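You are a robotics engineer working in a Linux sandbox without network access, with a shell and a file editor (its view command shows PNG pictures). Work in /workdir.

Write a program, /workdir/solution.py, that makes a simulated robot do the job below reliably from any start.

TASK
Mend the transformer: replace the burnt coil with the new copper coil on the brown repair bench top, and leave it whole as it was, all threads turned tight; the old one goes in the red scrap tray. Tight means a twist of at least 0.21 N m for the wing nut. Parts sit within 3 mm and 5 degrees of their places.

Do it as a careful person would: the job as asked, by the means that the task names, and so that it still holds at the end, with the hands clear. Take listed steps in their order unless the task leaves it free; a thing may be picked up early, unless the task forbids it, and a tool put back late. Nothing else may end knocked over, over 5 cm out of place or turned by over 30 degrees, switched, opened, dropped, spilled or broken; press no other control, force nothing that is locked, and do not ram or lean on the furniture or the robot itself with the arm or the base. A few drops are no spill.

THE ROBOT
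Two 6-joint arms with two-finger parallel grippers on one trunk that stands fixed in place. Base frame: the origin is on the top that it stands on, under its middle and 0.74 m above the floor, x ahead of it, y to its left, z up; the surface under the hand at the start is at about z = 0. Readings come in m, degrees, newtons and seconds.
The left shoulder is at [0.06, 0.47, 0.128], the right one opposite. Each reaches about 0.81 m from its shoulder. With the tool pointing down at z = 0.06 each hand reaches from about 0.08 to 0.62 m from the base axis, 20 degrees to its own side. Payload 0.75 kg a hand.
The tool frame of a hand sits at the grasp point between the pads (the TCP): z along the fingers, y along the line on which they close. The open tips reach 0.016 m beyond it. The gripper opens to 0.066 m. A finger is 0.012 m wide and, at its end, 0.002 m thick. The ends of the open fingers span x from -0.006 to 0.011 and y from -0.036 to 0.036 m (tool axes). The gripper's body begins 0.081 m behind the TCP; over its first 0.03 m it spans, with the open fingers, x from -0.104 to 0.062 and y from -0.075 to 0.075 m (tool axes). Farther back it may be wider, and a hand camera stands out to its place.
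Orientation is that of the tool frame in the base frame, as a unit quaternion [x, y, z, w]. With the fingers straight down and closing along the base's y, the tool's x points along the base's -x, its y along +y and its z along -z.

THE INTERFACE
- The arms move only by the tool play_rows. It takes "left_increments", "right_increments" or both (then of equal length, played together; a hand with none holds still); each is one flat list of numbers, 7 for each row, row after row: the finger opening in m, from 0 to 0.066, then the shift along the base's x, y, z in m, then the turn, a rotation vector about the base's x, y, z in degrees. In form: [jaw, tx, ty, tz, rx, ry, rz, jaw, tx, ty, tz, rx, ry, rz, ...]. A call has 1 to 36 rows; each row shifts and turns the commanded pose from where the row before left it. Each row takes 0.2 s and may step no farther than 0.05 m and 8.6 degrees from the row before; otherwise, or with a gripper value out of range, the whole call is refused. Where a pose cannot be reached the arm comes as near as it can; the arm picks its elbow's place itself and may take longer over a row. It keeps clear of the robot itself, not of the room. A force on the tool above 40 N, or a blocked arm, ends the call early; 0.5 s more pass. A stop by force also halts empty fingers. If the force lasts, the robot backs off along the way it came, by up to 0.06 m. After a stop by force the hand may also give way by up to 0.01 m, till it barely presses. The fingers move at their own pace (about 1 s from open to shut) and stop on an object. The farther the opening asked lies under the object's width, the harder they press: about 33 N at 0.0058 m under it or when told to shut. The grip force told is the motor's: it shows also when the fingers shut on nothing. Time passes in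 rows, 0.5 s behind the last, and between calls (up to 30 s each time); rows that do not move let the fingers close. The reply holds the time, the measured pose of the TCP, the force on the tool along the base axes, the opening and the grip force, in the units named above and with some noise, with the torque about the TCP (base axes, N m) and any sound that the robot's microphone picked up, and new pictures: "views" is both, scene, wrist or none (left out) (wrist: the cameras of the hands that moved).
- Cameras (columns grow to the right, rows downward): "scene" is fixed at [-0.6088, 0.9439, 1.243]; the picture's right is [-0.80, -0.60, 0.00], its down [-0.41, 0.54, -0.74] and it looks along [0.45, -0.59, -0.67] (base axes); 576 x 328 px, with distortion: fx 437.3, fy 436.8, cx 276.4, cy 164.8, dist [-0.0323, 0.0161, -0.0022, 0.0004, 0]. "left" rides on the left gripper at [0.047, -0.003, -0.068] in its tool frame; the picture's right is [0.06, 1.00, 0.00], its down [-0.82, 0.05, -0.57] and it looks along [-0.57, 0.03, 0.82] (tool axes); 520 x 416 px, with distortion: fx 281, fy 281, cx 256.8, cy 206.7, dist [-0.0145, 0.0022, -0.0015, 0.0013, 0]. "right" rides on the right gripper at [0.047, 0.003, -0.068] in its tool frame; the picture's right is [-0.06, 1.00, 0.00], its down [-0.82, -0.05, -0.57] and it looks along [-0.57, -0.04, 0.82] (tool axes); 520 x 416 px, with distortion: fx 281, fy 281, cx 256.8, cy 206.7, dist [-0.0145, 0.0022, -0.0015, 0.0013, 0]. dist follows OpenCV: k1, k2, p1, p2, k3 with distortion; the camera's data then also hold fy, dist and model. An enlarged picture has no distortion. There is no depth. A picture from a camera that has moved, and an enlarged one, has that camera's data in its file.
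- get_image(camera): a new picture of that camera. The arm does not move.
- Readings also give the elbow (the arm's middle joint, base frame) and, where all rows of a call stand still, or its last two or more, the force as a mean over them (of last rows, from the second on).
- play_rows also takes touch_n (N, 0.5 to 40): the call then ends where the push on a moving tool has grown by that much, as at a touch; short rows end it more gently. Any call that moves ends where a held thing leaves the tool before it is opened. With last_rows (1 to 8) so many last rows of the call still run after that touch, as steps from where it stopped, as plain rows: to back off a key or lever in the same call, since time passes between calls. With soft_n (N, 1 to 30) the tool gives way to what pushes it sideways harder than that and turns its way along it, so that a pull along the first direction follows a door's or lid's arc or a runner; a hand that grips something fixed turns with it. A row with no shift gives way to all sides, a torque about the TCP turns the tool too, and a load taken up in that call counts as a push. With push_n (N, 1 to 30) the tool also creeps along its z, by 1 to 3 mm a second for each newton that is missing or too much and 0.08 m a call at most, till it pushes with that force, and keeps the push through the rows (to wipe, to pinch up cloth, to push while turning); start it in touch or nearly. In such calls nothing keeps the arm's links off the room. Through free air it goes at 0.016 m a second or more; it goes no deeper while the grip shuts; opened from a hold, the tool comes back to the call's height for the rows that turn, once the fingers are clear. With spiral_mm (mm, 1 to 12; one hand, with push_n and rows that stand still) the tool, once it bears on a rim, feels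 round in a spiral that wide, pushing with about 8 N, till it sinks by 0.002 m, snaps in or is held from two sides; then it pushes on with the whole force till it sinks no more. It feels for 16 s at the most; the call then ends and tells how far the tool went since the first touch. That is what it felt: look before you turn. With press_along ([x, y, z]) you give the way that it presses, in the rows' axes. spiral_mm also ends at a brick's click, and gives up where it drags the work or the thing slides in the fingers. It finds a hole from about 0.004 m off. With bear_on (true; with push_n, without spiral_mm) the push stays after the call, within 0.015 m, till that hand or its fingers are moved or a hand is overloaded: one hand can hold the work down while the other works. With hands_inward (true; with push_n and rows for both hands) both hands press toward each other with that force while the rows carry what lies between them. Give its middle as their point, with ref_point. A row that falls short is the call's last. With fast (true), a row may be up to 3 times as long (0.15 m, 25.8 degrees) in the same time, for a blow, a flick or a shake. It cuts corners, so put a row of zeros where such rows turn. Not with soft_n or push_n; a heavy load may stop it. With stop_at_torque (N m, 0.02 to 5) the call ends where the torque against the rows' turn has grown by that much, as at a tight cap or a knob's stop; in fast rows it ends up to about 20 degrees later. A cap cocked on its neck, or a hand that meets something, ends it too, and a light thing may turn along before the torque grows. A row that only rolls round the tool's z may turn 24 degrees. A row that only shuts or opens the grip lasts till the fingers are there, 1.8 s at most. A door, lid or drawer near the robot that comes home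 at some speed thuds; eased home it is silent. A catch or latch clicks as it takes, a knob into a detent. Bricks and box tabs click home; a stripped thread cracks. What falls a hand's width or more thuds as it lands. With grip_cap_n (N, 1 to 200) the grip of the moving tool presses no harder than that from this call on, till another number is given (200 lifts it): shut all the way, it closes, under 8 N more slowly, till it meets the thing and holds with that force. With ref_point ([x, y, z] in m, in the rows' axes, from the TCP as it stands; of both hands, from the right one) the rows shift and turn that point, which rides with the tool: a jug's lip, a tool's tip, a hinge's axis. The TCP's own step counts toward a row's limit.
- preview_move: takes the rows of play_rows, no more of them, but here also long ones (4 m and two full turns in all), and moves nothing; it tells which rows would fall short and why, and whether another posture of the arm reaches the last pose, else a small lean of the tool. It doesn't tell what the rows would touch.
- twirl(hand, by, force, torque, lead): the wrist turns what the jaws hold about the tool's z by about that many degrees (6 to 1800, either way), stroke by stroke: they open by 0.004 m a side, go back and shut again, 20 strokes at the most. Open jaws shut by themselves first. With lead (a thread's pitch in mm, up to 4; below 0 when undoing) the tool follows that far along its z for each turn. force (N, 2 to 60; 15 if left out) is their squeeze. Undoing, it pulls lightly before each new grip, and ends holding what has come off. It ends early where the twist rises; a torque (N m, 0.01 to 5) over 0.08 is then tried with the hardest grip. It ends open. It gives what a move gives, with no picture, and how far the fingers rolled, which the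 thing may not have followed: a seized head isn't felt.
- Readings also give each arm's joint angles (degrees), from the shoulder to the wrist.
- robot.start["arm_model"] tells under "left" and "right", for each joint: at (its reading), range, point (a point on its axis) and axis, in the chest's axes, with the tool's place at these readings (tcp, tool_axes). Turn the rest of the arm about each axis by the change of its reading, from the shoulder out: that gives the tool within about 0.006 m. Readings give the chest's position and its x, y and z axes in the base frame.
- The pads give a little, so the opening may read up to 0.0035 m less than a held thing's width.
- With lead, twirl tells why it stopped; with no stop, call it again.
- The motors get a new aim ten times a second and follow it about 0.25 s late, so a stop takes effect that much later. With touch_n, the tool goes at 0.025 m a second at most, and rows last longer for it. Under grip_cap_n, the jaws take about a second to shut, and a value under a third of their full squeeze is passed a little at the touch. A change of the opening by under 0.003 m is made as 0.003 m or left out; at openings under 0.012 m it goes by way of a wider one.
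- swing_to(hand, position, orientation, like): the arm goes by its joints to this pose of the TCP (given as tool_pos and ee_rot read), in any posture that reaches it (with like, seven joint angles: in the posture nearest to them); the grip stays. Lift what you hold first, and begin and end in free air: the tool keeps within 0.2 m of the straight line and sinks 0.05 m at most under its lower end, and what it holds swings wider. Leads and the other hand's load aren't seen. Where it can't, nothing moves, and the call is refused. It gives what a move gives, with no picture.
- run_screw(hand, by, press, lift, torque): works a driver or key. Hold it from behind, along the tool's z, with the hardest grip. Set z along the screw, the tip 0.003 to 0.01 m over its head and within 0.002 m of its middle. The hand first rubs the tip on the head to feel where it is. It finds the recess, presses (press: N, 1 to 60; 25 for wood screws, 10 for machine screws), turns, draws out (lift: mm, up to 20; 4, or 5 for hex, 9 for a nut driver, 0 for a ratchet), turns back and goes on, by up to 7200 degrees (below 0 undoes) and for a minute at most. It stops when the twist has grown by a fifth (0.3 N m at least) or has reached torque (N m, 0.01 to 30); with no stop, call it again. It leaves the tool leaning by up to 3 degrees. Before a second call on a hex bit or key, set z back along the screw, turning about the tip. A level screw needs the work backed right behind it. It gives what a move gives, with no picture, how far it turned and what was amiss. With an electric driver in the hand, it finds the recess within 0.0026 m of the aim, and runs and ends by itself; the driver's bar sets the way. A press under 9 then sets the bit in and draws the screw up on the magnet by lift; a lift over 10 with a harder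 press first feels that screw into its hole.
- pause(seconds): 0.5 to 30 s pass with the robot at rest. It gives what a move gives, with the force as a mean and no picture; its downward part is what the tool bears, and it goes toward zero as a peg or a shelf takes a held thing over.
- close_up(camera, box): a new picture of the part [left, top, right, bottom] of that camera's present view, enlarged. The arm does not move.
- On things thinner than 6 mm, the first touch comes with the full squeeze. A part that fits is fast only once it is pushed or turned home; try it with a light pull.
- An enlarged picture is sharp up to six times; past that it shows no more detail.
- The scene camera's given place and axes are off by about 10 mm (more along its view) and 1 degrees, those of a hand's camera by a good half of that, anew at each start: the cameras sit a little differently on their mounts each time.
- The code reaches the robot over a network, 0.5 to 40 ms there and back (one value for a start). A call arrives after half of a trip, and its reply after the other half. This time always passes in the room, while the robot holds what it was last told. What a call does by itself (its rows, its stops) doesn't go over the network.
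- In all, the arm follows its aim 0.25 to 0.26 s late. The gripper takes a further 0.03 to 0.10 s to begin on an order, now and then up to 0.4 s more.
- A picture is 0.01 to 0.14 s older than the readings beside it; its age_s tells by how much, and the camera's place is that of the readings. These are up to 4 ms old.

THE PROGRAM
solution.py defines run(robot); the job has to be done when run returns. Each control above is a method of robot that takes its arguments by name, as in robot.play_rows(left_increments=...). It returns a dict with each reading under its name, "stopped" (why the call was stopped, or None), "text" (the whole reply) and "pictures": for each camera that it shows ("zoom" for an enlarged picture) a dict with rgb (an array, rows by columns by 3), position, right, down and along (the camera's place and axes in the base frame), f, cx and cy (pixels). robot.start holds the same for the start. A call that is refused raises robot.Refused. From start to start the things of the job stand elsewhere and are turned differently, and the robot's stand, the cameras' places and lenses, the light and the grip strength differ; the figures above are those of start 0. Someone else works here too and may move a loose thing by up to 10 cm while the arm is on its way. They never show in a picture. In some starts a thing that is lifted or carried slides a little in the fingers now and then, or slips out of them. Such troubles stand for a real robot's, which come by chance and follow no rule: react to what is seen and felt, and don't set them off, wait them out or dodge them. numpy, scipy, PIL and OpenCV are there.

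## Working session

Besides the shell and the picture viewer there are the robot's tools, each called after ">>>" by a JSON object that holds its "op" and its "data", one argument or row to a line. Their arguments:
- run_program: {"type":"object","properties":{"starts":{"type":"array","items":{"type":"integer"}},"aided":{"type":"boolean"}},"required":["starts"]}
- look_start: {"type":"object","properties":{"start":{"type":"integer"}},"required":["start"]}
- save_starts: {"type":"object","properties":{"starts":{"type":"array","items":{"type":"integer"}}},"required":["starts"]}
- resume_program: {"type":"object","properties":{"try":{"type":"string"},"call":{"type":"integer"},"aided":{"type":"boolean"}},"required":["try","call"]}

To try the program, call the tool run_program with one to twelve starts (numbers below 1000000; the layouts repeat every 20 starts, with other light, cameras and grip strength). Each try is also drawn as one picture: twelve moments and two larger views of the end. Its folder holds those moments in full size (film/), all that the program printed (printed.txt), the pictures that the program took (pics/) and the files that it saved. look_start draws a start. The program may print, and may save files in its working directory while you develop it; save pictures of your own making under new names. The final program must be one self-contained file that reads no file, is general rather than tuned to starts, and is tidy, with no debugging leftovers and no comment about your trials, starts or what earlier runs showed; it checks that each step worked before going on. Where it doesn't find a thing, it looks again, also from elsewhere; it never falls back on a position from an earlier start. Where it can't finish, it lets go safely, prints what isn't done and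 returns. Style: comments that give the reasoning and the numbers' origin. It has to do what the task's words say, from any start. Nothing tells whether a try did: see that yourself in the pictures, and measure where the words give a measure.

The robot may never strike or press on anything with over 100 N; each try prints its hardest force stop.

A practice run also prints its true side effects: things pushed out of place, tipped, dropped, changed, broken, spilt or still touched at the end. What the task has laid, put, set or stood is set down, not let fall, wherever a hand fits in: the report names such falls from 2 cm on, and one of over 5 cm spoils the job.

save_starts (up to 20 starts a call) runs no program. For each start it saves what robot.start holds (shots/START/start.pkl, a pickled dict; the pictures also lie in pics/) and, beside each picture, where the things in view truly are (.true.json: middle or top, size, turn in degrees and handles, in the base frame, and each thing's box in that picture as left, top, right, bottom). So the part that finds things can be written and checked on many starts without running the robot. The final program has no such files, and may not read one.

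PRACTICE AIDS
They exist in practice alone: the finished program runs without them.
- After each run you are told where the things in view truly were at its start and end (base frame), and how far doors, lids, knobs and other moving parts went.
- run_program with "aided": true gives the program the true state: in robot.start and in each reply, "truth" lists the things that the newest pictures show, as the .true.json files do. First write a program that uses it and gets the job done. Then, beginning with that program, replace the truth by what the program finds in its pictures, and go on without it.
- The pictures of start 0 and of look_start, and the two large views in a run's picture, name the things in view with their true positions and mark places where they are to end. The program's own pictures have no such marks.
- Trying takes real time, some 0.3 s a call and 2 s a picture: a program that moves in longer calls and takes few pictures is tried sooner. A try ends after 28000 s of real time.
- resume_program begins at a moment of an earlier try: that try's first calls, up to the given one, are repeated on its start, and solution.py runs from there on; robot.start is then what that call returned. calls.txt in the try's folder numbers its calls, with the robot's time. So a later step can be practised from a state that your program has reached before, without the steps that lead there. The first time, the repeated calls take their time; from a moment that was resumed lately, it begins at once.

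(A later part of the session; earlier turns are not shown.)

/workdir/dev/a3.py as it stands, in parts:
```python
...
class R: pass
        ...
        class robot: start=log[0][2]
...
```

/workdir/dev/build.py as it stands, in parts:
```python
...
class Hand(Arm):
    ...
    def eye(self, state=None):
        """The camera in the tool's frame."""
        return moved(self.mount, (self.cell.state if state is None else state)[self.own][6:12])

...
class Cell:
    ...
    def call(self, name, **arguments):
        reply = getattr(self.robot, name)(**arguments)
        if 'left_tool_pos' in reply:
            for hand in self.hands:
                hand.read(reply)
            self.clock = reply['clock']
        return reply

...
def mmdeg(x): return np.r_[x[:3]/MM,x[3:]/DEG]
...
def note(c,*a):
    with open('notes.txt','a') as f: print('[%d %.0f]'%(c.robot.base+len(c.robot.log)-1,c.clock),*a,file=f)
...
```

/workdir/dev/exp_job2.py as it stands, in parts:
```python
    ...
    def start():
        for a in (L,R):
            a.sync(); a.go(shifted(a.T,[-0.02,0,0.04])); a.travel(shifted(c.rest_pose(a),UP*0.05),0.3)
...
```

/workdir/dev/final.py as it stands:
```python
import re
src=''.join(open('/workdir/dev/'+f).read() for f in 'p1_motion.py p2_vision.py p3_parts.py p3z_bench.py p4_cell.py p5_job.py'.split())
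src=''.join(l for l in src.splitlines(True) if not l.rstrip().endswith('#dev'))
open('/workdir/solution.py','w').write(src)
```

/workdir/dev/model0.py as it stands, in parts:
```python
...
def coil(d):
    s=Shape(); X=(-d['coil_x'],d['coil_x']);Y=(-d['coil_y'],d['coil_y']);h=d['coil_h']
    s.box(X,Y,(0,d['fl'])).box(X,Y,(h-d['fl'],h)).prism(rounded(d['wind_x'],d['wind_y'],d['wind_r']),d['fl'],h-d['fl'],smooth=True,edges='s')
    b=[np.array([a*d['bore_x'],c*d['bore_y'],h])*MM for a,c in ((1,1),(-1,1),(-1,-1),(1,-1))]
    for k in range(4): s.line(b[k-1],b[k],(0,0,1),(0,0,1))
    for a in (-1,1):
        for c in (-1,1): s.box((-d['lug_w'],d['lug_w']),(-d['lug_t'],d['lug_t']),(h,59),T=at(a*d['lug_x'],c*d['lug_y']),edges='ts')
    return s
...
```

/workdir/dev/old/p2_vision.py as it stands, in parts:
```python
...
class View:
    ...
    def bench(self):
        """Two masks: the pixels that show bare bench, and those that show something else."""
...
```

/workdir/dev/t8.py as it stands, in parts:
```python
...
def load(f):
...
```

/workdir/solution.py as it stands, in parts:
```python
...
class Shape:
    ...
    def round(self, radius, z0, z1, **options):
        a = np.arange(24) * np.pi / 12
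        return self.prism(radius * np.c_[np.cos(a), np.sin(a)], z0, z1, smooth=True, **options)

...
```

```bash
cd /workdir; sed -n 451,900p dev/p5_job.py
```

```text
        if fit.match < part.least:
            raise Missing(part)
        if part is self.new and part.fitted is None and self.upset(views, fit.T, 0.15):
            part.T = fit.T @ END_FOR_END
            raise Crooked(hand)
        if part.fitted is None:
            part.T = fit.T
        elif part.shape is NUT:
            part.fitted = pose([*part.seat[:2, 3], self.gauge(views, fit.T)], rz(yaw_of(inv(self.core()) @ fit.T)))
        else:
            part.fitted = inv(self.core()) @ fit.T

    def gauge(self, views, T):
        """The height of a nut seen at T, from how far the stud's end stands out of it."""
        height = (inv(self.core()) @ T)[2, 3]
        for view in views:
            view.cover = Shape().add(NUT, T)
        axes = np.kron(np.eye(2), T[:3, :3])
        spread = np.r_[0.05 * MM, 0.05 * MM, 1.2 * MM, [0.01 * DEG] * 3]
        end = Fit(STUD_END, views, T @ pose(UP * (STUD_TOP * MM - height)), axes * spread ** 2 @ axes.T).search()
        note(self, '   gauge %.2f n%d %.2f' % (end.match, end.count, 15.13 - (inv(T) @ end.T)[2, 3] / MM))  #dev
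        return (STUD_TOP + 0.13) * MM - (inv(T) @ end.T)[2, 3] if end.match > 0.4 else height

    def see_load(self, hand, core=False):
        hand.check_grip()
        part = hand.held
        views = hand.inspect(part, hand.tool() @ part.in_hand)
        fit = hand.learn_load(views)
        note(self, '   load %.2f n%d' % (fit.match, fit.count), mmdeg(fit.x), 'in hand', mmdeg(gap(part.grip(), (HALF_TURN if part.in_hand[1, 1] < 0 else np.eye(4)) @ inv(part.in_hand))))  #dev
        keep(self, 'load', views, [(self.assembly(), self.core())], hand)  #dev
        if core:
            if not fit.good:
                raise Crooked(hand)
            self.see_core(hand, views)
        return views[0]


# ---------------------------------------------------------------- the job

class Job(Scout):
    def over(self, part, T, margin):
        """The tool's pose T raised, in the plane of its pads, till the fingers are this far over the part."""
        up = UP - T[2, 1] * T[:3, 1]
        top = apply(self.where(part), part.corners)[:, 2].max()
        return shifted(T, up * (top + margin - apply(T, [PAD, 0, TIPS])[2]) / up[2])

    def take(self, hand, part, grip):
        hand.jaw = part.opening
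        self.fly(hand, self.over(part, self.where(part) @ grip, 0.037), SAFE + 0.03)
        self.see(hand, part)
        stopped = hand.place(self.over(part, self.where(part) @ grip, 0.012), tol=1.5 * MM, tol_z=3 * MM, tilt=1.5 * DEG, yaw=1.5 * DEG)
        self.see(hand, part)
        goal = self.where(part) @ grip
        # No fingertip may be sent below what the part lies on.
        floor = apply(self.where(part), part.shape.edges[:, :3])[:, 2].min() + 1.5 * MM
        goal = shifted(goal, UP * max(floor - apply(goal, hand_points(part.opening))[:, 2].min(), 0))
        stopped = stopped or hand.place(goal, tol=0.9 * MM, tol_z=1.3 * MM)
        arrived = not stopped and np.linalg.norm(gap(goal, hand.tool())[:3]) < 4 * MM
        if arrived and part.shape is NUT and tilt_of(self.where(part)) > 45 * DEG:
            # One wing of a lying nut is flat on the bench, so the fingertips have to be there too.
            self.press(hand, 4 * MM, 3)
            hand.relax()
        width = np.ptp(part.shape.edges[:, :3] @ grip[:3, 1])
        if arrived:
            hand.grip(width - 9 * MM)
        note(self, 'gripped', part.name, stopped, hand.width, hand.squeeze, mmdeg(gap(goal, hand.tool())))  #dev
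        if not arrived or abs(hand.width - width + 1.5 * MM) > 3.5 * MM:
            part.missed.append(goal)
            self.let_go(hand, part)
            raise Missing(part)
        self.lift(hand, part)

    def fetch(self, part, goal=None):
        """Take up a part that is to go to the goal. Returns the hand that holds it."""
        hand = self.holder(part)
        if hand is None:
            hand, grip, makeshift = self.plan_grip(part, goal)
            self.take(hand, part, grip)
            part.missed, part.detours = [], (part.detours + 1) * makeshift
            if makeshift:
                raise Crooked(hand)
        return hand

    def lift(self, hand, part):
        """Raise the part in the jaws straight up until it is clear of everything."""
        T = self.where(part)
        rise = 0.03 if part.fitted is None else max(part.entry - T[2, 3], 0) + 0.012
        part.in_hand = inv(hand.tool()) @ T
        part.fitted, part.T, part.moved = None, None, True
        hand.hold(part)
        hand.check_grip()
        start = hand.tool()  #dev
        stopped = hand.move(shifted(hand.tool(), UP * rise), step=0.006)
        note(self, 'lifted', stopped, mmdeg(gap(start, hand.tool())), 'F', hand.force)  #dev
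        self.see_load(hand)

    def carry(self, hand, T):
        """Bring the held part to T, its foot higher than the studs on the way."""
        goal = T @ inv(hand.held.in_hand)
        self.fly(hand, goal, SAFE + goal[2, 3] - T[2, 3])

    def press(self, hand, step=8 * MM, most=6):
        """Lower the hand until it, or what it holds, rests."""
        for _ in range(most):
            height = hand.tool()[2, 3]  #dev
            went = hand.dip(step, rows=3)
            note(self, '   dip from %.1f went %.1f' % (height / MM, went / MM), hand.force)  #dev
            if went < 0.3 * step:
                break
        if hand.held:
            hand.check_grip()

    def let_go(self, hand, part):
        hand.hold(None)
        hand.relax()
        hand.grip(part.opening)
        hand.move(self.over(part, hand.tool(), 0.015), step=0.008)

    def set_down(self, hand, spot):
        part = hand.held
        self.carry(hand, shifted(spot @ part.landing(inv(part.in_hand))[0], UP * 0.04))
        self.see_load(hand)
        touch, rest = part.landing(inv(part.in_hand))
        hand.place(shifted(spot @ touch, UP * 0.008) @ inv(part.in_hand), tol=4 * MM, tol_z=3 * MM, tilt=1.5 * DEG, yaw=3 * DEG)
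        self.press(hand)
        part.T = hand.tool() @ part.in_hand @ inv(touch) @ rest
        self.let_go(hand, part)
        self.see(hand, part)

    def park(self, hand):
        """Lay the held part on a place that is seen to be free just before."""
        part = hand.held
        for _ in range(4):
            grip = inv(part.in_hand)
            landing = part.landing(grip)[0] @ grip
            spots = [spot for _, spot in self.parking(hand, part, grip)]
            spot = next((spot for spot in spots if hand.can_work_at(spot @ landing)), spots[0])
            note(self, 'parking', part.name, '#%d' % [s is spot for s in spots].index(True), mmdeg(gap(np.eye(4), spot)))  #dev
            # The load would hide the place from straight above it.
            tool = spot @ landing
            above = down(tool[:3, 3] + UP * SAFE, heading_of(tool))
            beside = sorted((above @ pose([x, y, 0]) for x in (0, 0.04) for y in (-0.09, 0.09)),
                            key=lambda T: self.effort(hand, part, T))
            self.fly(hand, next(filter(hand.can_work_at, beside), above), above[2, 3])
            P = apply(spot, part.footprint(0.015))
            other, bare = self.see_load(hand).cluttered(P)
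            note(self, '   free?', other.sum(), bare.sum(), len(P))  #dev
            if other.sum() <= 0.15 * bare.sum():
                break
            self.bench.block(P[other], 0.07)
        self.set_down(hand, spot)

    # ------------------------------------------------------------ fitting

    def fit_on(self, hand):
        """Set the held part on its seat; it stays in the jaws."""
        part = hand.held
        long = part.long
        if part.shape is NUT:
            seat = inv(self.core()) @ self.facing(hand, self.core() @ part.seat, inv(part.in_hand), np.pi / 2)
        else:
            seat = inv(self.core()) @ self.best_way(hand, part, self.core() @ part.seat, inv(part.in_hand))[1]
        yaw = 0.5 * MM / (part.size[0] / 2)

        def over(z, aside=(0, 0), turn=0.0):
            return self.core() @ pose([seat[0, 3] + aside[0], seat[1, 3] + aside[1], z], seat) @ at(0, turn=turn)

        def bring(z, aside=(0, 0), tol=1 * MM, turn=0.0):
            return hand.place(over(z, aside, turn) @ inv(part.in_hand), tol=tol, yaw=yaw + abs(turn) / 10, point=part.in_hand[:3, 3])

        # A long part hides the transformer under it, so the hand takes its bearings with the part held crosswise.
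        high = max(part.entry, STUD_TOP * MM * long) + 0.01
        self.carry(hand, over(high, turn=45 * DEG * long))
        self.see_load(hand, core=True)
        if long:
            bring(high, tol=2 * MM, turn=-45 * DEG)
            self.see_load(hand, core=True)
            bring(high)
        for aside in np.array([(0, 0), (0, 0), (1, 0), (-1, 0), (0, 1), (0, -1), (2, 0), (-2, 0)]) * part.play:
            for _ in range(3):
                bring(part.entry + 3.5 * MM, aside, 0.35 * MM)
                self.see_load(hand, core=part is not self.channel)
                error = gap(hand.tool() @ part.in_hand, over(part.entry + 3.5 * MM, aside))
                note(self, 'align', mmdeg(error))  #dev
                if np.all(np.abs(error) < [0.5 * MM, 0.5 * MM, 2.5 * MM, 1.5 * DEG, 1.5 * DEG, 1.4 * yaw]):
                    break
            before = part.in_hand
            went = hand.dip(11 * MM, rows=4)
            if long:
                self.see_load(hand)
            # Caught at one end, a long part swivels between the pads while its middle goes on down.
            now = inv(self.core()) @ hand.tool() @ part.in_hand
            caught = min(abs(gap(before, part.in_hand)[4]), abs(now[2, 0])) * part.size[0] / 2
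            depth = part.entry - now[2, 3] - caught
            note(self, 'entered', aside / MM, went / MM, depth / MM, caught / MM, hand.force)  #dev
            if depth > 3 * MM:
                break
            hand.dip(-6 * MM)
            if abs(part.in_hand[2, 0]) > np.sin(12 * DEG) and long:
                raise Crooked(hand)
        else:
            raise Crooked(hand)
        if part.shape is NUT:
            hand.dip(max(now[2, 3] - (THREAD_TOP - 1.5) * MM, 0.5 * MM), rows=2)
            part.fitted = inv(self.core()) @ over(THREAD_TOP * MM)
        else:
            stopped = hand.move(over(seat[2, 3] + 2 * MM) @ inv(part.in_hand), step=0.005)
            note(self, 'down', stopped, mmdeg(gap(over(seat[2, 3]), hand.tool() @ part.in_hand)), hand.force)  #dev
            self.press(hand)
            part.fitted = seat
        note(self, 'rests', mmdeg(gap(over(seat[2, 3]), hand.tool() @ part.in_hand)))  #dev

    @staticmethod
    def seated(part):
        if part.fitted is None:
            return False
        off = inv(part.seat) @ part.fitted
        sideways = abs(off[1, 3]) + abs(off[1, 0]) * part.size[0] / 2
        return abs(off[0, 3]) < 2.2 * MM and sideways < 2.2 * MM and abs(off[2, 3]) + abs(off[2, 0]) * part.size[0] / 2 < 3 * MM

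    # ------------------------------------------------------------ the nuts

    def go_to_nut(self, nut, twist):
        hand = min(self.hands, key=lambda hand: hand.polar(self.where(nut))[1])
        self.use(hand)
        hand.jaw = nut.opening
        if np.linalg.norm(gap(hand.tool(), self.where(nut))[:2]) > 0.01:
            self.fly(hand, shifted(self.grip_pose(hand, nut, twist), UP * 0.028), SAFE + 0.02)
        return hand

    def meet(self, hand, nut, twist, hub=False):
        """Look at the nut and stand ready, at its wing tips or across its hub."""
        self.see(hand, nut)
        grip = down(UP * 0.019, np.pi / 2) if hub else nut.grip()
        goal = self.facing(hand, self.where(nut), grip, twist) @ grip
        turn = hand.polar(goal)[2] - hand.polar(hand.tool())[2]
        if abs(turn) > 1 * DEG:
            hand.rows(hand.roll_rows(turn, 23 * DEG, nut.opening))
        hand.place(goal, tol=(0.8 if hub else 1.0) * MM, tol_z=(1.0 if hub else 1.5) * MM, tilt=1.5 * DEG, yaw=2.5 * DEG)
        note(self, '   met %.1f' % (turn / DEG), mmdeg(gap(goal, hand.tool())))  #dev

    def turned(self, nut, turn):
        nut.fitted = pose(UP * PITCH * turn / (2 * np.pi)) @ nut.fitted @ pose(R=rz(turn))

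    def stroke(self, hand, nut, way, most=np.inf):
        """Grip the wing tips and turn till the wrist is a quarter turn past its middle (way 1 undoes)."""
        start = hand.polar(hand.tool())[2]
        turn = np.clip(way * np.pi / 2 - start, -most, most)
        rows = hand.roll_rows(turn, 23 * DEG, 0.025)
        rise = np.r_[0, 0, 0, PITCH * turn / (2 * np.pi) / len(rows), 0, 0, 0]
        stopped = hand.rows([np.r_[0.025, np.zeros(6)]] + [row + rise for row in rows])
        self.turned(nut, hand.polar(hand.tool())[2] - start)
        note(self, 'stroke %.0f' % (turn / DEG), stopped, 'w', hand.width, 'F', hand.force, 'T', hand.torque[2], mmdeg(gap(self.grip_pose(hand, nut, way * np.pi / 2), hand.tool())))  #dev
        return stopped

    def regrip(self, hand, nut, way):
        """Open, roll back and stand ready at the wing tips again."""
        turn = -way * np.pi / 2 - hand.polar(hand.tool())[2]
        hand.rows([np.r_[nut.opening, np.zeros(6)]] + hand.roll_rows(turn, 23 * DEG, nut.opening))
        self.meet(hand, nut, -way * np.pi / 2)

    def wrench(self, nut, way, most, torque=np.inf):
        """Pinch the hub, so that the fingers' flanks drive the wings, and turn. Tells whether the torque was reached."""
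        twist = -way * 70 * DEG
        hand = self.go_to_nut(nut, twist)
        self.meet(hand, nut, twist)
        self.meet(hand, nut, twist, hub=True)
        hand.grip(0.004)
        start, felt, stopped = hand.polar(hand.tool())[2], [0.0, 0.0], None
        end = way * min(way * start + most, 150 * DEG)
        while way * (end - hand.polar(hand.tool())[2]) > 5 * DEG and np.mean(felt[-2:]) < torque and not stopped and len(felt) < 90:
            step = (15 if way > 0 else np.clip((torque - felt[-1]) * 25, 1.5, 6)) * DEG
            stopped = hand.rows(hand.roll_rows(way * step, 8 * DEG, 0.004) + [np.r_[0.004, np.zeros(6)]] * 2)
            lead = abs(hand.ik(hand.command, hand.q)[5] - hand.q[5])
            felt.append((abs(hand.torque[2]) + lead * hand.STIFFNESS[5]) / 2)
        note(self, 'wrench %.0f' % ((hand.polar(hand.tool())[2] - start) / DEG), stopped, np.array(felt[2:]), hand.width)  #dev
        self.turned(nut, hand.polar(hand.tool())[2] - start - way * 20 * DEG)
        hand.relax()
        hand.grip(nut.opening)
        return np.mean(felt[-2:]) >= torque

    def unscrew(self, nut):
        """Turn the nut until it comes up with a light pull, and lift it off."""
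        if not nut.moved and nut.fitted[2, 3] < nut.seat[2, 3] + 0.3 * MM:
            self.wrench(nut, 1, 130 * DEG)
        hand = self.go_to_nut(nut, -np.pi / 2)
        self.meet(hand, nut, -np.pi / 2)
        for _ in range(30):
            stopped = self.stroke(hand, nut, 1)
            if not stopped and nut.fitted[2, 3] > nut.seat[2, 3] + 4.5 * MM:
                before = hand.command
                rose = -hand.dip(-7 * MM)
                note(self, '   tug', rose / MM, hand.force)  #dev
                if rose > 3.5 * MM:
                    nut.fitted = pose(UP * rose) @ nut.fitted
                    return self.lift(hand, nut)
                hand.aim([before])
            self.regrip(hand, nut, 1)
        raise Failed('a wing nut does not come off')

    def screw(self, hand, nut):
        """Turn the nut down from where it sits on its stud until it is nearly home."""
        for _ in range(30):
            left = (nut.fitted[2, 3] - nut.seat[2, 3] - 0.1 * MM) / PITCH * 2 * np.pi
            if left < 15 * DEG:
                return
            self.stroke(hand, nut, -1, left)
            self.regrip(hand, nut, -1)
        raise Failed('a wing nut does not go down')

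    # ------------------------------------------------------------ the steps

    def holder(self, part):
        return next((hand for hand in self.hands if hand.held is part), None)

    def lay_aside(self, part):
        if part.fitted is not None and part.shape is NUT:
            self.unscrew(part)
        elif not self.holder(part) and self.above_core(self.where(part)[:3, 3], 0.02):
            self.fetch(part)
        if self.holder(part):
            self.park(self.holder(part))

    def scrapped(self, coil):
        return coil.T is not None and bool(
            np.all(np.abs(apply(inv(self.tray.T) @ coil.T, coil.centre)[:2]) < self.tray.size[:2] / 2 - 0.02))

    def scrap(self, coil):
        if self.scrapped(coil):
            return
        hand = self.fetch(coil, shifted(self.tray.T, UP * 0.03))

        def in_tray():
            T = pose([*self.tray.T[:2, 3], 4 * MM], rz(hand.polar(self.tray.T)[0]))
            return self.facing(hand, T, inv(coil.in_hand), 0.0)

        self.carry(hand, shifted(in_tray(), UP * 0.17))
        self.see(hand, self.tray)
        self.set_down(hand, in_tray())
        self.fly(hand, shifted(hand.tool(), UP * 0.1), 0.0)
        self.see(hand, self.tray)
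        if not self.scrapped(coil):
            raise Crooked(hand)

    def install(self, part):
        if self.seated(part):
            return
        hand = self.fetch(part, self.core() @ part.seat)
        self.fit_on(hand)
        self.let_go(hand, part)
        self.see(hand, part)
        if not self.seated(part):
            raise Crooked(hand)

    def screw_on(self, nut):
        if nut.fitted is None:
            hand = self.fetch(nut, self.core() @ nut.seat)
            self.fit_on(hand)
            hand.hold(None)
        else:
            hand = self.go_to_nut(nut, np.pi / 2)
            self.meet(hand, nut, np.pi / 2)
        self.screw(hand, nut)

    def tighten(self, nut, torque):
        for _ in range(5):
            if nut.fitted is None or nut.fitted[2, 3] > nut.seat[2, 3] + 0.8 * MM:
                self.screw_on(nut)
            if self.wrench(nut, -1, 2 * np.pi, torque) and nut.fitted[2, 3] < nut.seat[2, 3] + 0.8 * MM:
                return
        raise Failed('a wing nut does not get tight')

    def persist(self, step, *arguments):
        """Do a step; after a mishap, find what has got away and go on from there."""
        mishap = None
        for _ in range(12):
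            try:
                if isinstance(mishap, Lost):
                    self.find_core()
                elif isinstance(mishap, Missing):
                    self.locate(mishap.args[0], self.where(mishap.args[0]))
                elif isinstance(mishap, Crooked) and mishap.args[0].held:
                    self.park(mishap.args[0])
                return step(*arguments)
            except MISHAPS as error:
                mishap = error
                note(self, 'MISHAP', type(error).__name__, step.__name__, [getattr(a, 'name', '') for a in error.args])  #dev
        raise Failed('too many mishaps')

    def begin(self):
        for hand in self.hands:
            hand.sync()
            hand.go(shifted(hand.T, [-0.02, 0, 0.04]))
        self.find_core()

    def finish(self):
        for hand in self.hands:
            self.rest(hand)

    def steps(self):
        """The job, step by step: what is to be done, the method that does it and its arguments."""
        yield 'find the transformer', self.begin
        yield 'find the burnt coil, the new one and the scrap tray', self.survey
        for part in (*self.nuts, self.channel, self.bar):
            yield 'take off the ' + part.name, self.lay_aside, part
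        yield 'put the burnt coil in the scrap tray', self.scrap, self.burnt
        for part in (self.new, self.bar, self.channel):
            yield 'fit the ' + part.name, self.install, part
        for nut in self.nuts:
            yield 'screw on the ' + nut.name, self.screw_on, nut
        for k, torque in ((1, 0.47), (0, 0.47), (1, 0.42)):
            yield 'tighten the ' + self.nuts[k].name, self.tighten, self.nuts[k], torque
        yield 'take the hands clear', self.finish

    def give_up(self):
        """Lay down what is held, on a free place if that can be done, and take the hands clear."""
        for hand in self.hands:
            if hand.held:
                with suppress(*TROUBLES):
                    self.park(hand)
            with suppress(*TROUBLES):
                if hand.held:
                    self.press(hand, most=30)
            with suppress(*TROUBLES):
                hand.hold(None)
                hand.relax()
                hand.grip(min(hand.width + 12 * MM, OPEN))
                self.rest(hand)


def run(robot):
    job = Job(robot)
    steps = job.steps()
    for what, *step in steps:
        try:
            job.persist(*step)
        except (*TROUBLES, robot.Refused) as trouble:
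            job.give_up()
            print('Stopped: %s.' % trouble, 'Not done:', '; '.join([what] + [rest[0] for rest in steps]))
            return
    print('The transformer is mended and the burnt coil is in the scrap tray.')
```

```bash
cd /workdir; grep -n -E "DROP|plan|gripped|ENDED|MISHAP|LOCATED|NO PLAN|ASTRAY" runs/048_start0/notes.txt | tail -40 | cut -c1-230; echo; grep -n -E "DROP|plan|gripped|ENDED|MISHAP|LOCATED|NO PLAN|ASTRAY" runs/048_start11/notes.txt | tail -14 | cut -c1-230
```

```text
378:[591 891] ENDED out of reach
379:[591 891] gripped new coil out of reach 0.0655 0.1 [-0.18 -2.67  1.17 -0.52  0.14  0.7 ]
380:[592 892] ENDED out of reach
381:[594 893] ENDED out of reach
382:[595 894] MISHAP Missing install ['new coil']
389:[605 915] LOCATED new coil False [ 23.64 -94.61  25.75  52.64  91.18  91.75] was [ 23.89 -93.15  24.95  52.31  90.23  90.81]
391:[630 927] plan new coil #22 50.5 right MAKESHIFT twist 117 tilt 45 lean 135 across 90 others [13274.7, 13240.8, 43.9, 39.3]
395:[640 941] ENDED out of reach
396:[640 941] gripped new coil out of reach 0.0655 0.2 [ 1.32 -1.85  2.79 -0.55 -0.23  0.36]
397:[641 942] ENDED out of reach
398:[643 943] ENDED out of reach
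399:[644 944] MISHAP Missing install ['new coil']
405:[655 969] LOCATED new coil False [ 23.74 -94.67  26.26  52.72  91.17  91.83] was [ 23.97 -93.1   25.5   52.32  90.35  90.91]
407:[686 980] plan new coil #28 55.0 right MAKESHIFT twist -62 tilt 45 lean 135 across -90 others [13293.3, 13259.4, 42.8, 38.3]
411:[695 991] ENDED out of reach
412:[695 991] gripped new coil out of reach 0.0655 0.0 [ 1.35 -2.27  3.06 -0.4  -0.4   0.47]
413:[696 992] ENDED out of reach
414:[699 996] MISHAP Missing install ['new coil']
423:[709 1016] LOCATED new coil False [ 23.89 -94.72  26.03  52.62  90.94  91.68] was [ 23.83 -93.63  24.98  52.16  90.39  90.65]
425:[744 1028] plan new coil #32 60.7 right MAKESHIFT twist 117 tilt 45 lean 135 across 90 others [3118.8, 3103.0, 42.9, 39.0]
429:[754 1042] ENDED out of reach
430:[754 1042] gripped new coil out of reach 0.0655 0.1 [ 0.76 -1.84  4.27 -0.6   0.05  0.28]
431:[755 1043] ENDED out of reach
432:[757 1045] ENDED out of reach
433:[757 1045] MISHAP Missing install ['new coil']
439:[768 1068] LOCATED new coil False [ 23.5  -94.69  26.28  52.8   91.09  91.7 ] was [ 23.79 -92.47  25.49  52.41  90.25  90.96]
441:[814 1080] plan new coil #43 70.4 right MAKESHIFT twist 117 tilt 45 lean 135 across 90 others [13292.7, 13258.9, 42.6, 38.4]
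445:[827 1098] ENDED out of reach
446:[827 1098] gripped new coil out of reach 0.0655 0.0 [ 0.07  0.14 11.28  0.53  0.08  0.22]
447:[830 1102] MISHAP Missing install ['new coil']
453:[841 1127] LOCATED new coil False [ 23.85 -94.9   26.33  52.38  91.06  91.31] was [ 24.06 -92.75  25.7   52.23  90.23  90.99]
455:[882 1139] plan new coil #38 65.5 right MAKESHIFT twist -62 tilt 45 lean 135 across -90 others [13266.5, 13240.3, 43.1, 39.4]
459:[891 1150] ENDED out of reach
460:[891 1150] gripped new coil out of reach 0.0655 0.0 [ 1.21 -3.93 -0.93 -1.49 -0.88  0.52]
461:[894 1154] MISHAP Missing install ['new coil']
468:[904 1175] LOCATED new coil False [ 23.89 -94.6   26.02  52.56  91.07  91.5 ] was [ 24.   -93.14  25.13  52.3   90.18  90.76]
470:[947 1188] plan new coil #40 75.4 right MAKESHIFT twist -62 tilt 45 lean 135 across -90 others [13269.4, 13243.3, 43.4, 39.5]
474:[958 1202] ENDED out of reach
475:[958 1202] gripped new coil out of reach 0.0655 0.0 [ 1.79 -2.4   3.1  -0.61 -0.45  0.49]
476:[961 1206] MISHAP Missing install ['new coil']

471:[786 1098] LOCATED laminated bar True [163.56 -35.9   84.16   0.32   0.48  50.01] was [163.54 -34.67 125.3    0.19  -0.33  50.12]
472:[787 1098] plan laminated bar #0 6.6 right  twist 153 tilt 1 lean 0 across 180 others [7.1, 6.6, -1.0, -1.0]
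478:[799 1120] gripped laminated bar None 0.0278 29.5 [ 0.33 -0.29 -0.   -0.23  0.08  0.13]
498:[835 1164] plan clamp channel #0 1.0 right  twist -25 tilt 1 lean 0 across 180 others [544.0, 1.0, 401.6, 16.6]
502:[848 1189] gripped clamp channel None 0.0348 29.8 [-0.18  0.55 -0.13 -0.01 -0.41  0.16]
506:[853 1197] DROP clamp channel core frame [319.46 177.73 285.2    0.17   0.62 -64.76]
508:[855 1200] MISHAP Missing install ['clamp channel']
514:[864 1213] LOCATED clamp channel False [ 462.05 -404.21    3.94    4.72   -4.9   163.13] was [ 336.21 -357.39  284.71    0.98    0.53 -155.17]
515:[865 1213] plan clamp channel #0 165.1 right MAKESHIFT twist -25 tilt 24 lean 20 across 180 others [704.5, 182.5, 578.6, 165.1]
517:[873 1222] ENDED stopped in row 15 (right hand): the force on the tool passed its limit at 40 N (the readings are from after the stop); the commanded pose is now the measured one
520:[882 1225] ENDED out of reach
522:[884 1226] ENDED out of reach
524:[890 1228] ENDED out of reach
526:[892 1230] ENDED out of reach
```

```bash
cd /workdir; grep -h " plan " runs/04[4-8]_start*/notes.txt | awk '{for(i=1;i<=NF;i++) if($i ~ /^#/){print int($(i+1)/20)*20}}' | sort -n | uniq -c; grep -H -A8 -E " plan .* #[0-9]+ (1[0-9][0-9]|[6-9][0-9])\." runs/04[6-8]_start*/notes.txt | grep -E " plan |gripped" | cut -c1-200
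```

```text
    222 0
     68 20
      7 40
      7 60
      4 80
      1 160
runs/047_start9/notes.txt:[820 1056] plan clamp channel #0 70.5 right  twist 54 tilt 1 lean 0 across 180 others [171.8, 70.5, 110.9, 80.0]
runs/047_start9/notes.txt-[831 1084] gripped clamp channel None 0.0348 28.3 [ 0.03 -0.76 -0.69 -0.02 -0.2   0.12]
runs/048_start0/notes.txt:[744 1028] plan new coil #32 60.7 right MAKESHIFT twist 117 tilt 45 lean 135 across 90 others [3118.8, 3103.0, 42.9, 39.0]
runs/048_start0/notes.txt-[754 1042] gripped new coil out of reach 0.0655 0.1 [ 0.76 -1.84  4.27 -0.6   0.05  0.28]
runs/048_start0/notes.txt:[814 1080] plan new coil #43 70.4 right MAKESHIFT twist 117 tilt 45 lean 135 across 90 others [13292.7, 13258.9, 42.6, 38.4]
runs/048_start0/notes.txt-[827 1098] gripped new coil out of reach 0.0655 0.0 [ 0.07  0.14 11.28  0.53  0.08  0.22]
runs/048_start0/notes.txt:[882 1139] plan new coil #38 65.5 right MAKESHIFT twist -62 tilt 45 lean 135 across -90 others [13266.5, 13240.3, 43.1, 39.4]
runs/048_start0/notes.txt-[891 1150] gripped new coil out of reach 0.0655 0.0 [ 1.21 -3.93 -0.93 -1.49 -0.88  0.52]
runs/048_start0/notes.txt:[947 1188] plan new coil #40 75.4 right MAKESHIFT twist -62 tilt 45 lean 135 across -90 others [13269.4, 13243.3, 43.4, 39.5]
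runs/048_start0/notes.txt-[958 1202] gripped new coil out of reach 0.0655 0.0 [ 1.79 -2.4   3.1  -0.61 -0.45  0.49]
runs/048_start11/notes.txt:[865 1213] plan clamp channel #0 165.1 right MAKESHIFT twist -25 tilt 24 lean 20 across 180 others [704.5, 182.5, 578.6, 165.1]
```

```bash
cd /workdir; mkdir -p dev/old/r048; cp dev/p[1-5]*.py dev/old/r048/; python3 dev/final.py; cp solution.py dev/old/r048/solution.py
python3 - <<'E'
import pickle,numpy as np,glob
s=pickle.load(open(sorted(glob.glob('shots/*/start.pkl'))[0],'rb'))
m=s['arm_model']['left']; P=np.array(m['point']); print(P.round(3)); print(np.linalg.norm(np.diff(P,axis=0),axis=1).round(3)); print(m['range'])
print(np.linalg.norm(P[3]-P[1]),np.linalg.norm(P[5]-P[3]))
E
python3 -m pyflakes solution.py 2>&1 | head; python3 -c "import pycodestyle" ; awk 'length>120' solution.py | wc -l; cat dev/logwrap.py
```

```text
[[ 0.06   0.47  -0.048]
 [ 0.06   0.47   0.   ]
 [ 0.06   0.47   0.   ]
 [ 0.144  0.366  0.275]
 [ 0.266  0.214  0.319]
 [ 0.327  0.138  0.341]
 [ 0.326  0.139  0.236]]
[0.048 0.    0.306 0.2   0.1   0.105]
[[-175.0, 175.0], [-104.0, 70.0], [0.0, 0.0], [2.0, 178.0], [-175.0, 175.0], [-105.0, 126.0], [-175.0, 175.0]]
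0.30587593890334036 0.3000352812587213
python3.13: No module named pyflakes
38
import time, pickle, numpy as np
class Logged:
    """dev only: keeps every call and reply"""
    def __init__(s, robot):
        s._r=robot; s.base=0; s.start=robot.start; s.Refused=robot.Refused; s.log=[('start',{},s._strip(robot.start))]
    def _strip(s,r):
        r=dict(r); r['pictures']={c:{k:v for k,v in p.items() if k!='rgb'} for c,p in r.get('pictures',{}).items()}
        return r
    def __getattr__(s,name):
        f=getattr(s._r,name)
        def call(**kw):
            t=time.time(); r=f(**kw); s.log.append((name,kw,dict(s._strip(r),wall=(t,time.time(),time.process_time())))); return r
        return call
    def save(s):
        pickle.dump(s.log,open('log.pkl','wb'))Traceback (most recent call last):
  File "<string>", line 1, in <module>
    import pycodestyle
ModuleNotFoundError: No module named 'pycodestyle'
```

```bash
cd /workdir; cat > dev/p1_motion.py <<'EOF'
"""Mend the transformer: swap its burnt coil for the new one.

The transformer is taken apart from the top (two wing nuts, clamp channel, laminated bar, burnt
coil), the burnt coil goes in the scrap tray, and the rest is built up again with the new coil.

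The parts have about 1 mm of play on their guides, while the arms' readings are off by millimetres
and degrees. So each hand steers by its own camera: models of the parts' edges are laid on the
pictures, and a Kalman filter keeps track of the errors of the arms and of the transformer's pose.
Each step is checked by sight or by feel. What has slipped or been moved is looked for, and the
step is done again from there.

Poses are 4 x 4 matrices in the base frame, in metres and radians, unless noted otherwise.
"""
from contextlib import suppress
from functools import cached_property, lru_cache

import cv2
import numpy as np
from scipy import ndimage
from scipy.linalg import block_diag
from scipy.spatial import ConvexHull
from scipy.spatial.transform import Rotation as Rot

MM = 0.001
DEG = np.pi / 180
UP = np.array([0.0, 0.0, 1.0])
OPEN = 0.066                                    # the gripper's widest opening
ROW_UNITS = np.array([1, 1, 1, DEG, DEG, DEG])  # rows are given in metres and degrees
SHORT = 'out of reach'                          # a reply's words for a row that fell short


class Failed(Exception):
    """A step could not be made to work."""


class Crooked(Exception):
    """A hand has a part, or has left it, in a way that it cannot go on from."""


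class Missing(Exception):
    """A part is not where it was, or has slipped out of the hand."""


class Lost(Exception):
    """The transformer is not where it was."""


MISHAPS = Crooked, Missing, Lost
TROUBLES = Failed, np.linalg.LinAlgError, *MISHAPS


# ---------------------------------------------------------------- poses

def rot(v):
    return cv2.Rodrigues(np.asarray(v, float).reshape(3))[0]


def rz(a):
    return rot([0, 0, a])


def rotvec(R):
    return Rot.from_matrix(R[:3, :3]).as_rotvec()


def pose(p=(0, 0, 0), R=None):
    T = np.eye(4)
    T[:3, 3] = p
    if R is not None:
        T[:3, :3] = R[:3, :3]
    return T


def inv(T):
    return pose(-T[:3, :3].T @ T[:3, 3], T[:3, :3].T)


def apply(T, P):
    return np.asarray(P, float) @ T[:3, :3].T + T[:3, 3]


def yaw_of(T):
    return np.arctan2(T[1, 0], T[0, 0])


def heading_of(T):
    """Which way a tool's camera looks, told by the line on which the fingers close."""
    return np.arctan2(-T[0, 1], T[1, 1])


def tilt_of(T):
    """How far the z axis of a pose is from plumb, up or down."""
    return np.arccos(min(abs(T[2, 2]), 1))


def wrap(a, period=2 * np.pi):
    return (a + period / 2) % period - period / 2


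def shifted(T, d):
    return pose(T[:3, 3] + d, T)


def level(T):
    """The pose T set upright on the bench."""
    return pose([*T[:2, 3], 0], rz(yaw_of(T)))


def gap(A, B):
    """Shift and turn, along the base axes, that lead from pose A to pose B."""
    return np.r_[B[:3, 3] - A[:3, 3], rotvec(B[:3, :3] @ A[:3, :3].T)]


def moved(T, d):
    """The pose T after such a shift and turn."""
    return pose(T[:3, 3] + d[:3], rot(d[3:]) @ T[:3, :3])


def apart(A, B):
    return np.linalg.norm(A[:3, 3] - B[:3, 3])


def down(p, heading):
    """Tool pointing down at p; its camera looks along the given heading."""
    return pose(p, rz(heading) @ np.diag([-1.0, 1.0, -1.0]))


# ---------------------------------------------------------------- arms

class Arm:
    """Brings an arm's readings to given values, although its joints are soft and stick.

    A joint stays put while its command is within a band round it. So a joint that is to move is
    commanded to the edge of its band, and one that is to stay is commanded to the middle.
    """

    # The readings list seven joints, but the third one is locked.
    JOINTS = [0, 1, 3, 4, 5, 6]
    # Lower and upper edges of the bands: how far each joint lags when it is driven slowly either
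    # way. Those of shoulder and elbow are lopsided by the arm's weight.
    EDGES = np.array([[-0.15, -0.4, -0.8, -0.2, -0.25, -0.22], [0.15, 0.15, 0.1, 0.2, 0.25, 0.22]]) * DEG
    # A joint's torque divided by its lag, in N m per radian.
    STIFFNESS = np.array([80.0, 80.0, 80.0, 11.0, 11.0, 11.0])

    def __init__(self, cell, side):
        self.cell, self.side = cell, side
        start = cell.robot.start
        model = start['arm_model'][side]
        chest = np.array(start['chest position'])
        self.q_at = np.radians(model['at'])[self.JOINTS]
        self.points = np.array(model['point'])[self.JOINTS] + chest
        axes = np.array(model['axis'])[self.JOINTS]
        self.axes = axes / np.linalg.norm(axes, axis=1)[:, None]
        self.tool_at = pose(np.array(model['tcp']) + chest,
                            Rot.from_matrix(np.array(model['tool_axes']).T).as_matrix())
        self.shoulder = self.points[1]
        self.jaw, self.weight = OPEN, 0.0
        self.read(start)
        self.command, self.learned = self.T, np.zeros((2, 6))

    def chain(self, q):
        """Tool pose and Jacobian at the joint angles q."""
        T = np.eye(4)
        points, axes = np.empty((6, 3)), np.empty((6, 3))
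        for j in range(6):
            points[j], axes[j] = apply(T, self.points[j]), T[:3, :3] @ self.axes[j]
            R = rot(self.axes[j] * (q[j] - self.q_at[j]))
            T = T @ pose(self.points[j] - R @ self.points[j], R)
        T = T @ self.tool_at
        return T, np.vstack([np.cross(axes, T[:3, 3] - points).T, axes.T])

    def fk(self, q):
        return self.chain(q)[0]

    def ik(self, T, q):
        """The joint angles near q that put the tool at T."""
        q = q.copy()
        for _ in range(40):
            now, J = self.chain(q)
            e = gap(now, T)
            if np.abs(e).max() < 1e-6:
                break
            step = np.linalg.solve(J.T @ J + 1e-5 * np.eye(6), J.T @ e)
            q += step * min(1.0, 0.3 / np.abs(step).max())
        return q

    def read(self, reply):
        """Take in a reply. Angles are told to 0.1 degrees, up to 1 mm at the tool; the finer pose refines them."""
        s = self.side
        q = np.radians(reply[s + '_joint angles'])[self.JOINTS]
        told = pose(reply[s + '_tool_pos'], Rot.from_quat(reply[s + '_ee_rot']).as_matrix())
        T, J = self.chain(q)
        w = np.r_[[1 / (0.1 * MM)] * 3, [1 / (0.12 * DEG)] * 3]
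        A = np.vstack([J * w[:, None], np.eye(6) / (0.1 * DEG)])
        self.q = q + np.linalg.lstsq(A, np.r_[gap(T, told) * w, np.zeros(6)], rcond=None)[0]
        self.T = self.fk(self.q)
        self.force = np.array(reply.get(s + '_mean force', reply[s + '_wrist_force']))  #dev
        self.torque = np.array(reply[s + '_torque'])
        self.width = reply[s + '_grip_width']
        self.squeeze = reply[s + '_gripper_force']

    def rows(self, rows):
        """Play rows of (opening, shift, turn), keeping track of the commanded pose. Returns why they ended early."""
        flat, wanted, command = [], self.command, self.command
        for row in rows:
            # Steps count in tenths of a millimetre; what is rounded off one is made up in the next.
            wanted = moved(wanted, row[1:])
            step = (gap(command, wanted) / ROW_UNITS).round(4)
            command = moved(command, step * ROW_UNITS)
            flat += [float(row[0]), *step.tolist()]
        reply = self.cell.call('play_rows', **{self.side + '_increments': flat})
        self.jaw, self.command = rows[-1][0], command
        # A row that falls short ends the call too, though that does not count as a stop.
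        stopped = reply['stopped'] or (SHORT if SHORT in reply['text'] else None)
        if stopped:
            note(self.cell, 'ENDED', stopped)  #dev
            self.sync()
        return stopped

    def sync(self):
        """Rows only shift the commanded pose. A swing to where the arm is sets it outright."""
        T = self.led(self.q, 0)
        try:
            self.cell.call('swing_to', hand=self.side, position=T[:3, 3].tolist(),
                           orientation=Rot.from_matrix(T[:3, :3]).as_quat().tolist(),
                           like=np.insert(np.degrees(self.q), 2, 0).tolist())
        except self.cell.robot.Refused:
            T = self.T
        self.command = T

    def polar(self, T):
        """Azimuth and distance from the shoulder, and the wrist's twist away from that azimuth."""
        dx, dy = T[:2, 3] - self.shoulder[:2]
        azimuth = np.arctan2(dy, dx)
        return azimuth, np.hypot(dx, dy), wrap(heading_of(T) - azimuth)

    def around(self, azimuth, radius, z):
        """The point at this azimuth and distance from the shoulder."""
        return np.r_[self.shoulder[:2] + radius * np.array([np.cos(azimuth), np.sin(azimuth)]), z]

    def inward(self, T):
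        """The level direction from T toward the shoulder."""
        return (self.shoulder - T[:3, 3]) * [1, 1, 0] / self.polar(T)[1]

    def stretch(self, T):
        """Distance from the shoulder to the wrist."""
        return np.linalg.norm(apply(T @ inv(self.tool_at), self.points[4]) - self.shoulder)

    def led(self, q, way):
        """The pose to command so that the joints go to q (way: -1 or 1) or stay there (way: 0)."""
        T, J = self.chain(q)
        low, high = self.EDGES + self.learned
        # The shoulder's lag on the way up grows with the arm's leverage, by 3.9 degrees a metre.
        low[1] -= 3.9 * DEG * self.polar(T)[1]
        return self.fk(q + (low + high) / 2 + way * (high - low) / 2 + self.weight * J[2] / self.STIFFNESS)

    def aim(self, poses):
        """Command these poses in turn, within the limits for a row (0.05 m, 8.6 degrees) and a call (36 rows)."""
        rows = []
        for a, b in zip([self.command] + poses, poses):
            d = gap(a, b)
            n = 1 + int(max(np.linalg.norm(d[:3]) / 0.049, np.linalg.norm(d[3:]) / (8.5 * DEG)))
            rows += [np.r_[self.jaw, d / n]] * n
        for k in range(0, len(rows), 36):
            stopped = self.rows(rows[k:k + 36])
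            if stopped:
                return stopped
        return None

    def roll_rows(self, angle, jaw, step=23 * DEG):
        """Rows that turn the last joint alone, counter-clockwise from above; such a row may turn 24 degrees."""
        n = 1 + int(abs(angle) / step)
        return [np.r_[jaw, 0, 0, 0, -self.command[:3, 2] * angle / n]] * n

    def track(self, path):
        """Lead the joints through path, half a band ahead of them, and leave the command where they end."""
        poses, way, last = [], np.zeros(6), self.q
        for q in path:
            way = np.clip(way + (q - last) / (0.15 * DEG), -1, 1)
            poses.append(self.led(q, way))
            last = q
        # Two rows at rest let the arm, which follows 0.25 s late, catch up.
        return self.aim(poses + [poses[-1], poses[-1], self.led(last, 0)])

    def go(self, *stations, step=0.025):
        """Straight lines through the given readings, a step in each row of 0.2 s."""
        path, T = [self.q], self.T
        for station in stations:
            d = gap(T, station)
            n = int(max(1, np.ceil(np.linalg.norm(d[:3]) / step), np.ceil(np.linalg.norm(d[3:]) / (6 * DEG))))
            for k in range(1, n + 1):
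                path.append(self.ik(moved(T, d * k / n), path[-1]))
            T = station
        return self.track(path[1:])

    def dip(self, depth, rows=1):
        """Down (or up) by the shoulder alone, so that the other joints keep their aim. Returns how far it went.

        The force reading is lost in friction, but the joints are soft: where the tool meets
        something, it presses with a few newtons and the way it went falls short.
        """
        start = self.T[2, 3]
        turn = np.eye(6)[1] * -depth / self.chain(self.q)[1][2, 1]
        self.track([self.q + turn * (k + 1) / rows for k in range(rows)])
        return start - self.T[2, 3]

    def relax(self):
        """Stop pressing, so that the hand does not jump when it lets go."""
        return self.aim([self.led(self.q, 0)])

    def settle(self, T, tol, tol_z=1.5 * MM, tilt=1 * DEG, yaw=1 * DEG, point=(0, 0, 0)):
        """Nudge the joints until a point on the tool is, within these bounds, where the reading T has it."""
        w = 1 / np.r_[tol, tol, tol_z, tilt, tilt, yaw]
        goal = T @ pose(point)
        for _ in range(16):
            now, J = self.chain(self.q)
            e = gap(now @ pose(point), goal) * w
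            if np.hypot(*e[:2]) < 1 and np.abs(e[2:]).max() < 1:
                break
            if apart(now, T) > 0.02:
                note(self.cell, 'ASTRAY', mmdeg(gap(now, T)))  #dev
                self.sync()
                return SHORT
            J[:3] += np.cross(J[3:].T, now[:3, :3] @ point).T
            dq = self.nudge(J * w[:, None], e)
            way, before = np.sign(dq), self.q
            stopped = self.aim([self.led(before + dq, way)] * 3 + [self.led(before + dq, 0)])
            if stopped:
                return stopped
            # Friction changes with posture and load, so what a joint missed moves its band's edge;
            # one that stuck gets a little more. The bounds keep a blocked joint from winding up.
            got = self.q - before
            lesson = 0.4 * (dq - got) + 0.03 * DEG * way * (got * way < 0.25 * np.abs(dq))
            most = np.array([0.6, 1.5, 1.2, 0.6, 1.0, 0.6]) * DEG
            self.learned = np.clip(0.97 * self.learned + lesson * [way <= 0, way >= 0], -most, most)
        return None

    @staticmethod
    def nudge(A, e):
        """The joint steps that best undo the error e, with few joints: each one that moves adds its own error.

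        That error is taken as 0.08 degrees, the readings' grain, and 15 % of the step.
        """
        options = []
        for mask in range(1, 64):
            use = [j for j in range(6) if mask >> j & 1]
            dq = np.zeros(6)
            dq[use] = np.linalg.lstsq(A[:, use], e, rcond=None)[0]
            risk = (0.08 * DEG + 0.15 * np.abs(dq[use])) * np.linalg.norm(A[:, use], axis=0)
            options.append((np.sum((e - A @ dq) ** 2) + 0.3 * np.sum(risk ** 2), dq))
        return np.clip(min(options, key=lambda option: option[0])[1], -2 * DEG, 2 * DEG)
EOF
grep -n "settle(\|\.place(\|level(\|\.limits\|roll_rows\|\.grip(.*,\|\.dip(.*=.*=" dev/p[2-5]*.py | cut -c1-170
```

```text
dev/p2_vision.py:116:    def on_level(self, uv, z):
dev/p2_vision.py:145:        P = self.on_level(np.stack(np.meshgrid(*[4 * np.arange(n) + 1.5 for n in coarse]), -1).reshape(-1, 2), 0.0)
dev/p2_vision.py:352:    centre, radius = around or (view.on_level(view.size * [0.5, 0.4], 0.0), 0.75 * view.T[2, 3])
dev/p4_cell.py:78:        return (far and self.move(T, step=step)) or self.settle(self.reading_for(T), **options)
dev/p4_cell.py:225:                yield turn @ self.grip(lean), (lean / (12 * DEG)) ** 2
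dev/p4_cell.py:301:        self.core_guess, self.state[36:] = level(T), 0
dev/p5_job.py:87:        return self.facing(hand, self.where(nut), nut.grip(), twist) @ nut.grip()
dev/p5_job.py:351:                part.T = level(T)
dev/p5_job.py:364:        guesses = [self.core() @ part.seat] + [level(near) @ at(*step, top) @ part.lying(np.radians([*turn, 0]))
dev/p5_job.py:366:        axes = np.kron(np.eye(2), level(near)[:3, :3])
dev/p5_job.py:479:        note(self, '   load %.2f n%d' % (fit.match, fit.count), mmdeg(fit.x), 'in hand', mmdeg(gap(part.grip(), (HALF_TURN if part.in_hand[1, 1] < 0 els
dev/p5_job.py:501:        stopped = hand.place(self.over(part, self.where(part) @ grip, 0.012), tol=1.5 * MM, tol_z=3 * MM, tilt=1.5 * DEG, yaw=1.5 * DEG)
dev/p5_job.py:507:        stopped = stopped or hand.place(goal, tol=0.9 * MM, tol_z=1.3 * MM)
dev/p5_job.py:574:        hand.place(shifted(spot @ touch, UP * 0.008) @ inv(part.in_hand), tol=4 * MM, tol_z=3 * MM, tilt=1.5 * DEG, yaw=3 * DEG)
dev/p5_job.py:619:            return hand.place(over(z, aside, turn) @ inv(part.in_hand), tol=tol, yaw=yaw + abs(turn) / 10, point=part.in_hand[:3, 3])
dev/p5_job.py:688:            hand.rows(hand.roll_rows(turn, 23 * DEG, nut.opening))
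dev/p5_job.py:689:        hand.place(goal, tol=(0.8 if hub else 1.0) * MM, tol_z=(1.0 if hub else 1.5) * MM, tilt=1.5 * DEG, yaw=2.5 * DEG)
dev/p5_job.py:699:        rows = hand.roll_rows(turn, 23 * DEG, 0.025)
dev/p5_job.py:709:        hand.rows([np.r_[nut.opening, np.zeros(6)]] + hand.roll_rows(turn, 23 * DEG, nut.opening))
dev/p5_job.py:723:            stopped = hand.rows(hand.roll_rows(way * step, 8 * DEG, 0.004) + [np.r_[0.004, np.zeros(6)]] * 2)
dev/p5_job.py:877:                hand.grip(min(hand.width + 12 * MM, OPEN))
```

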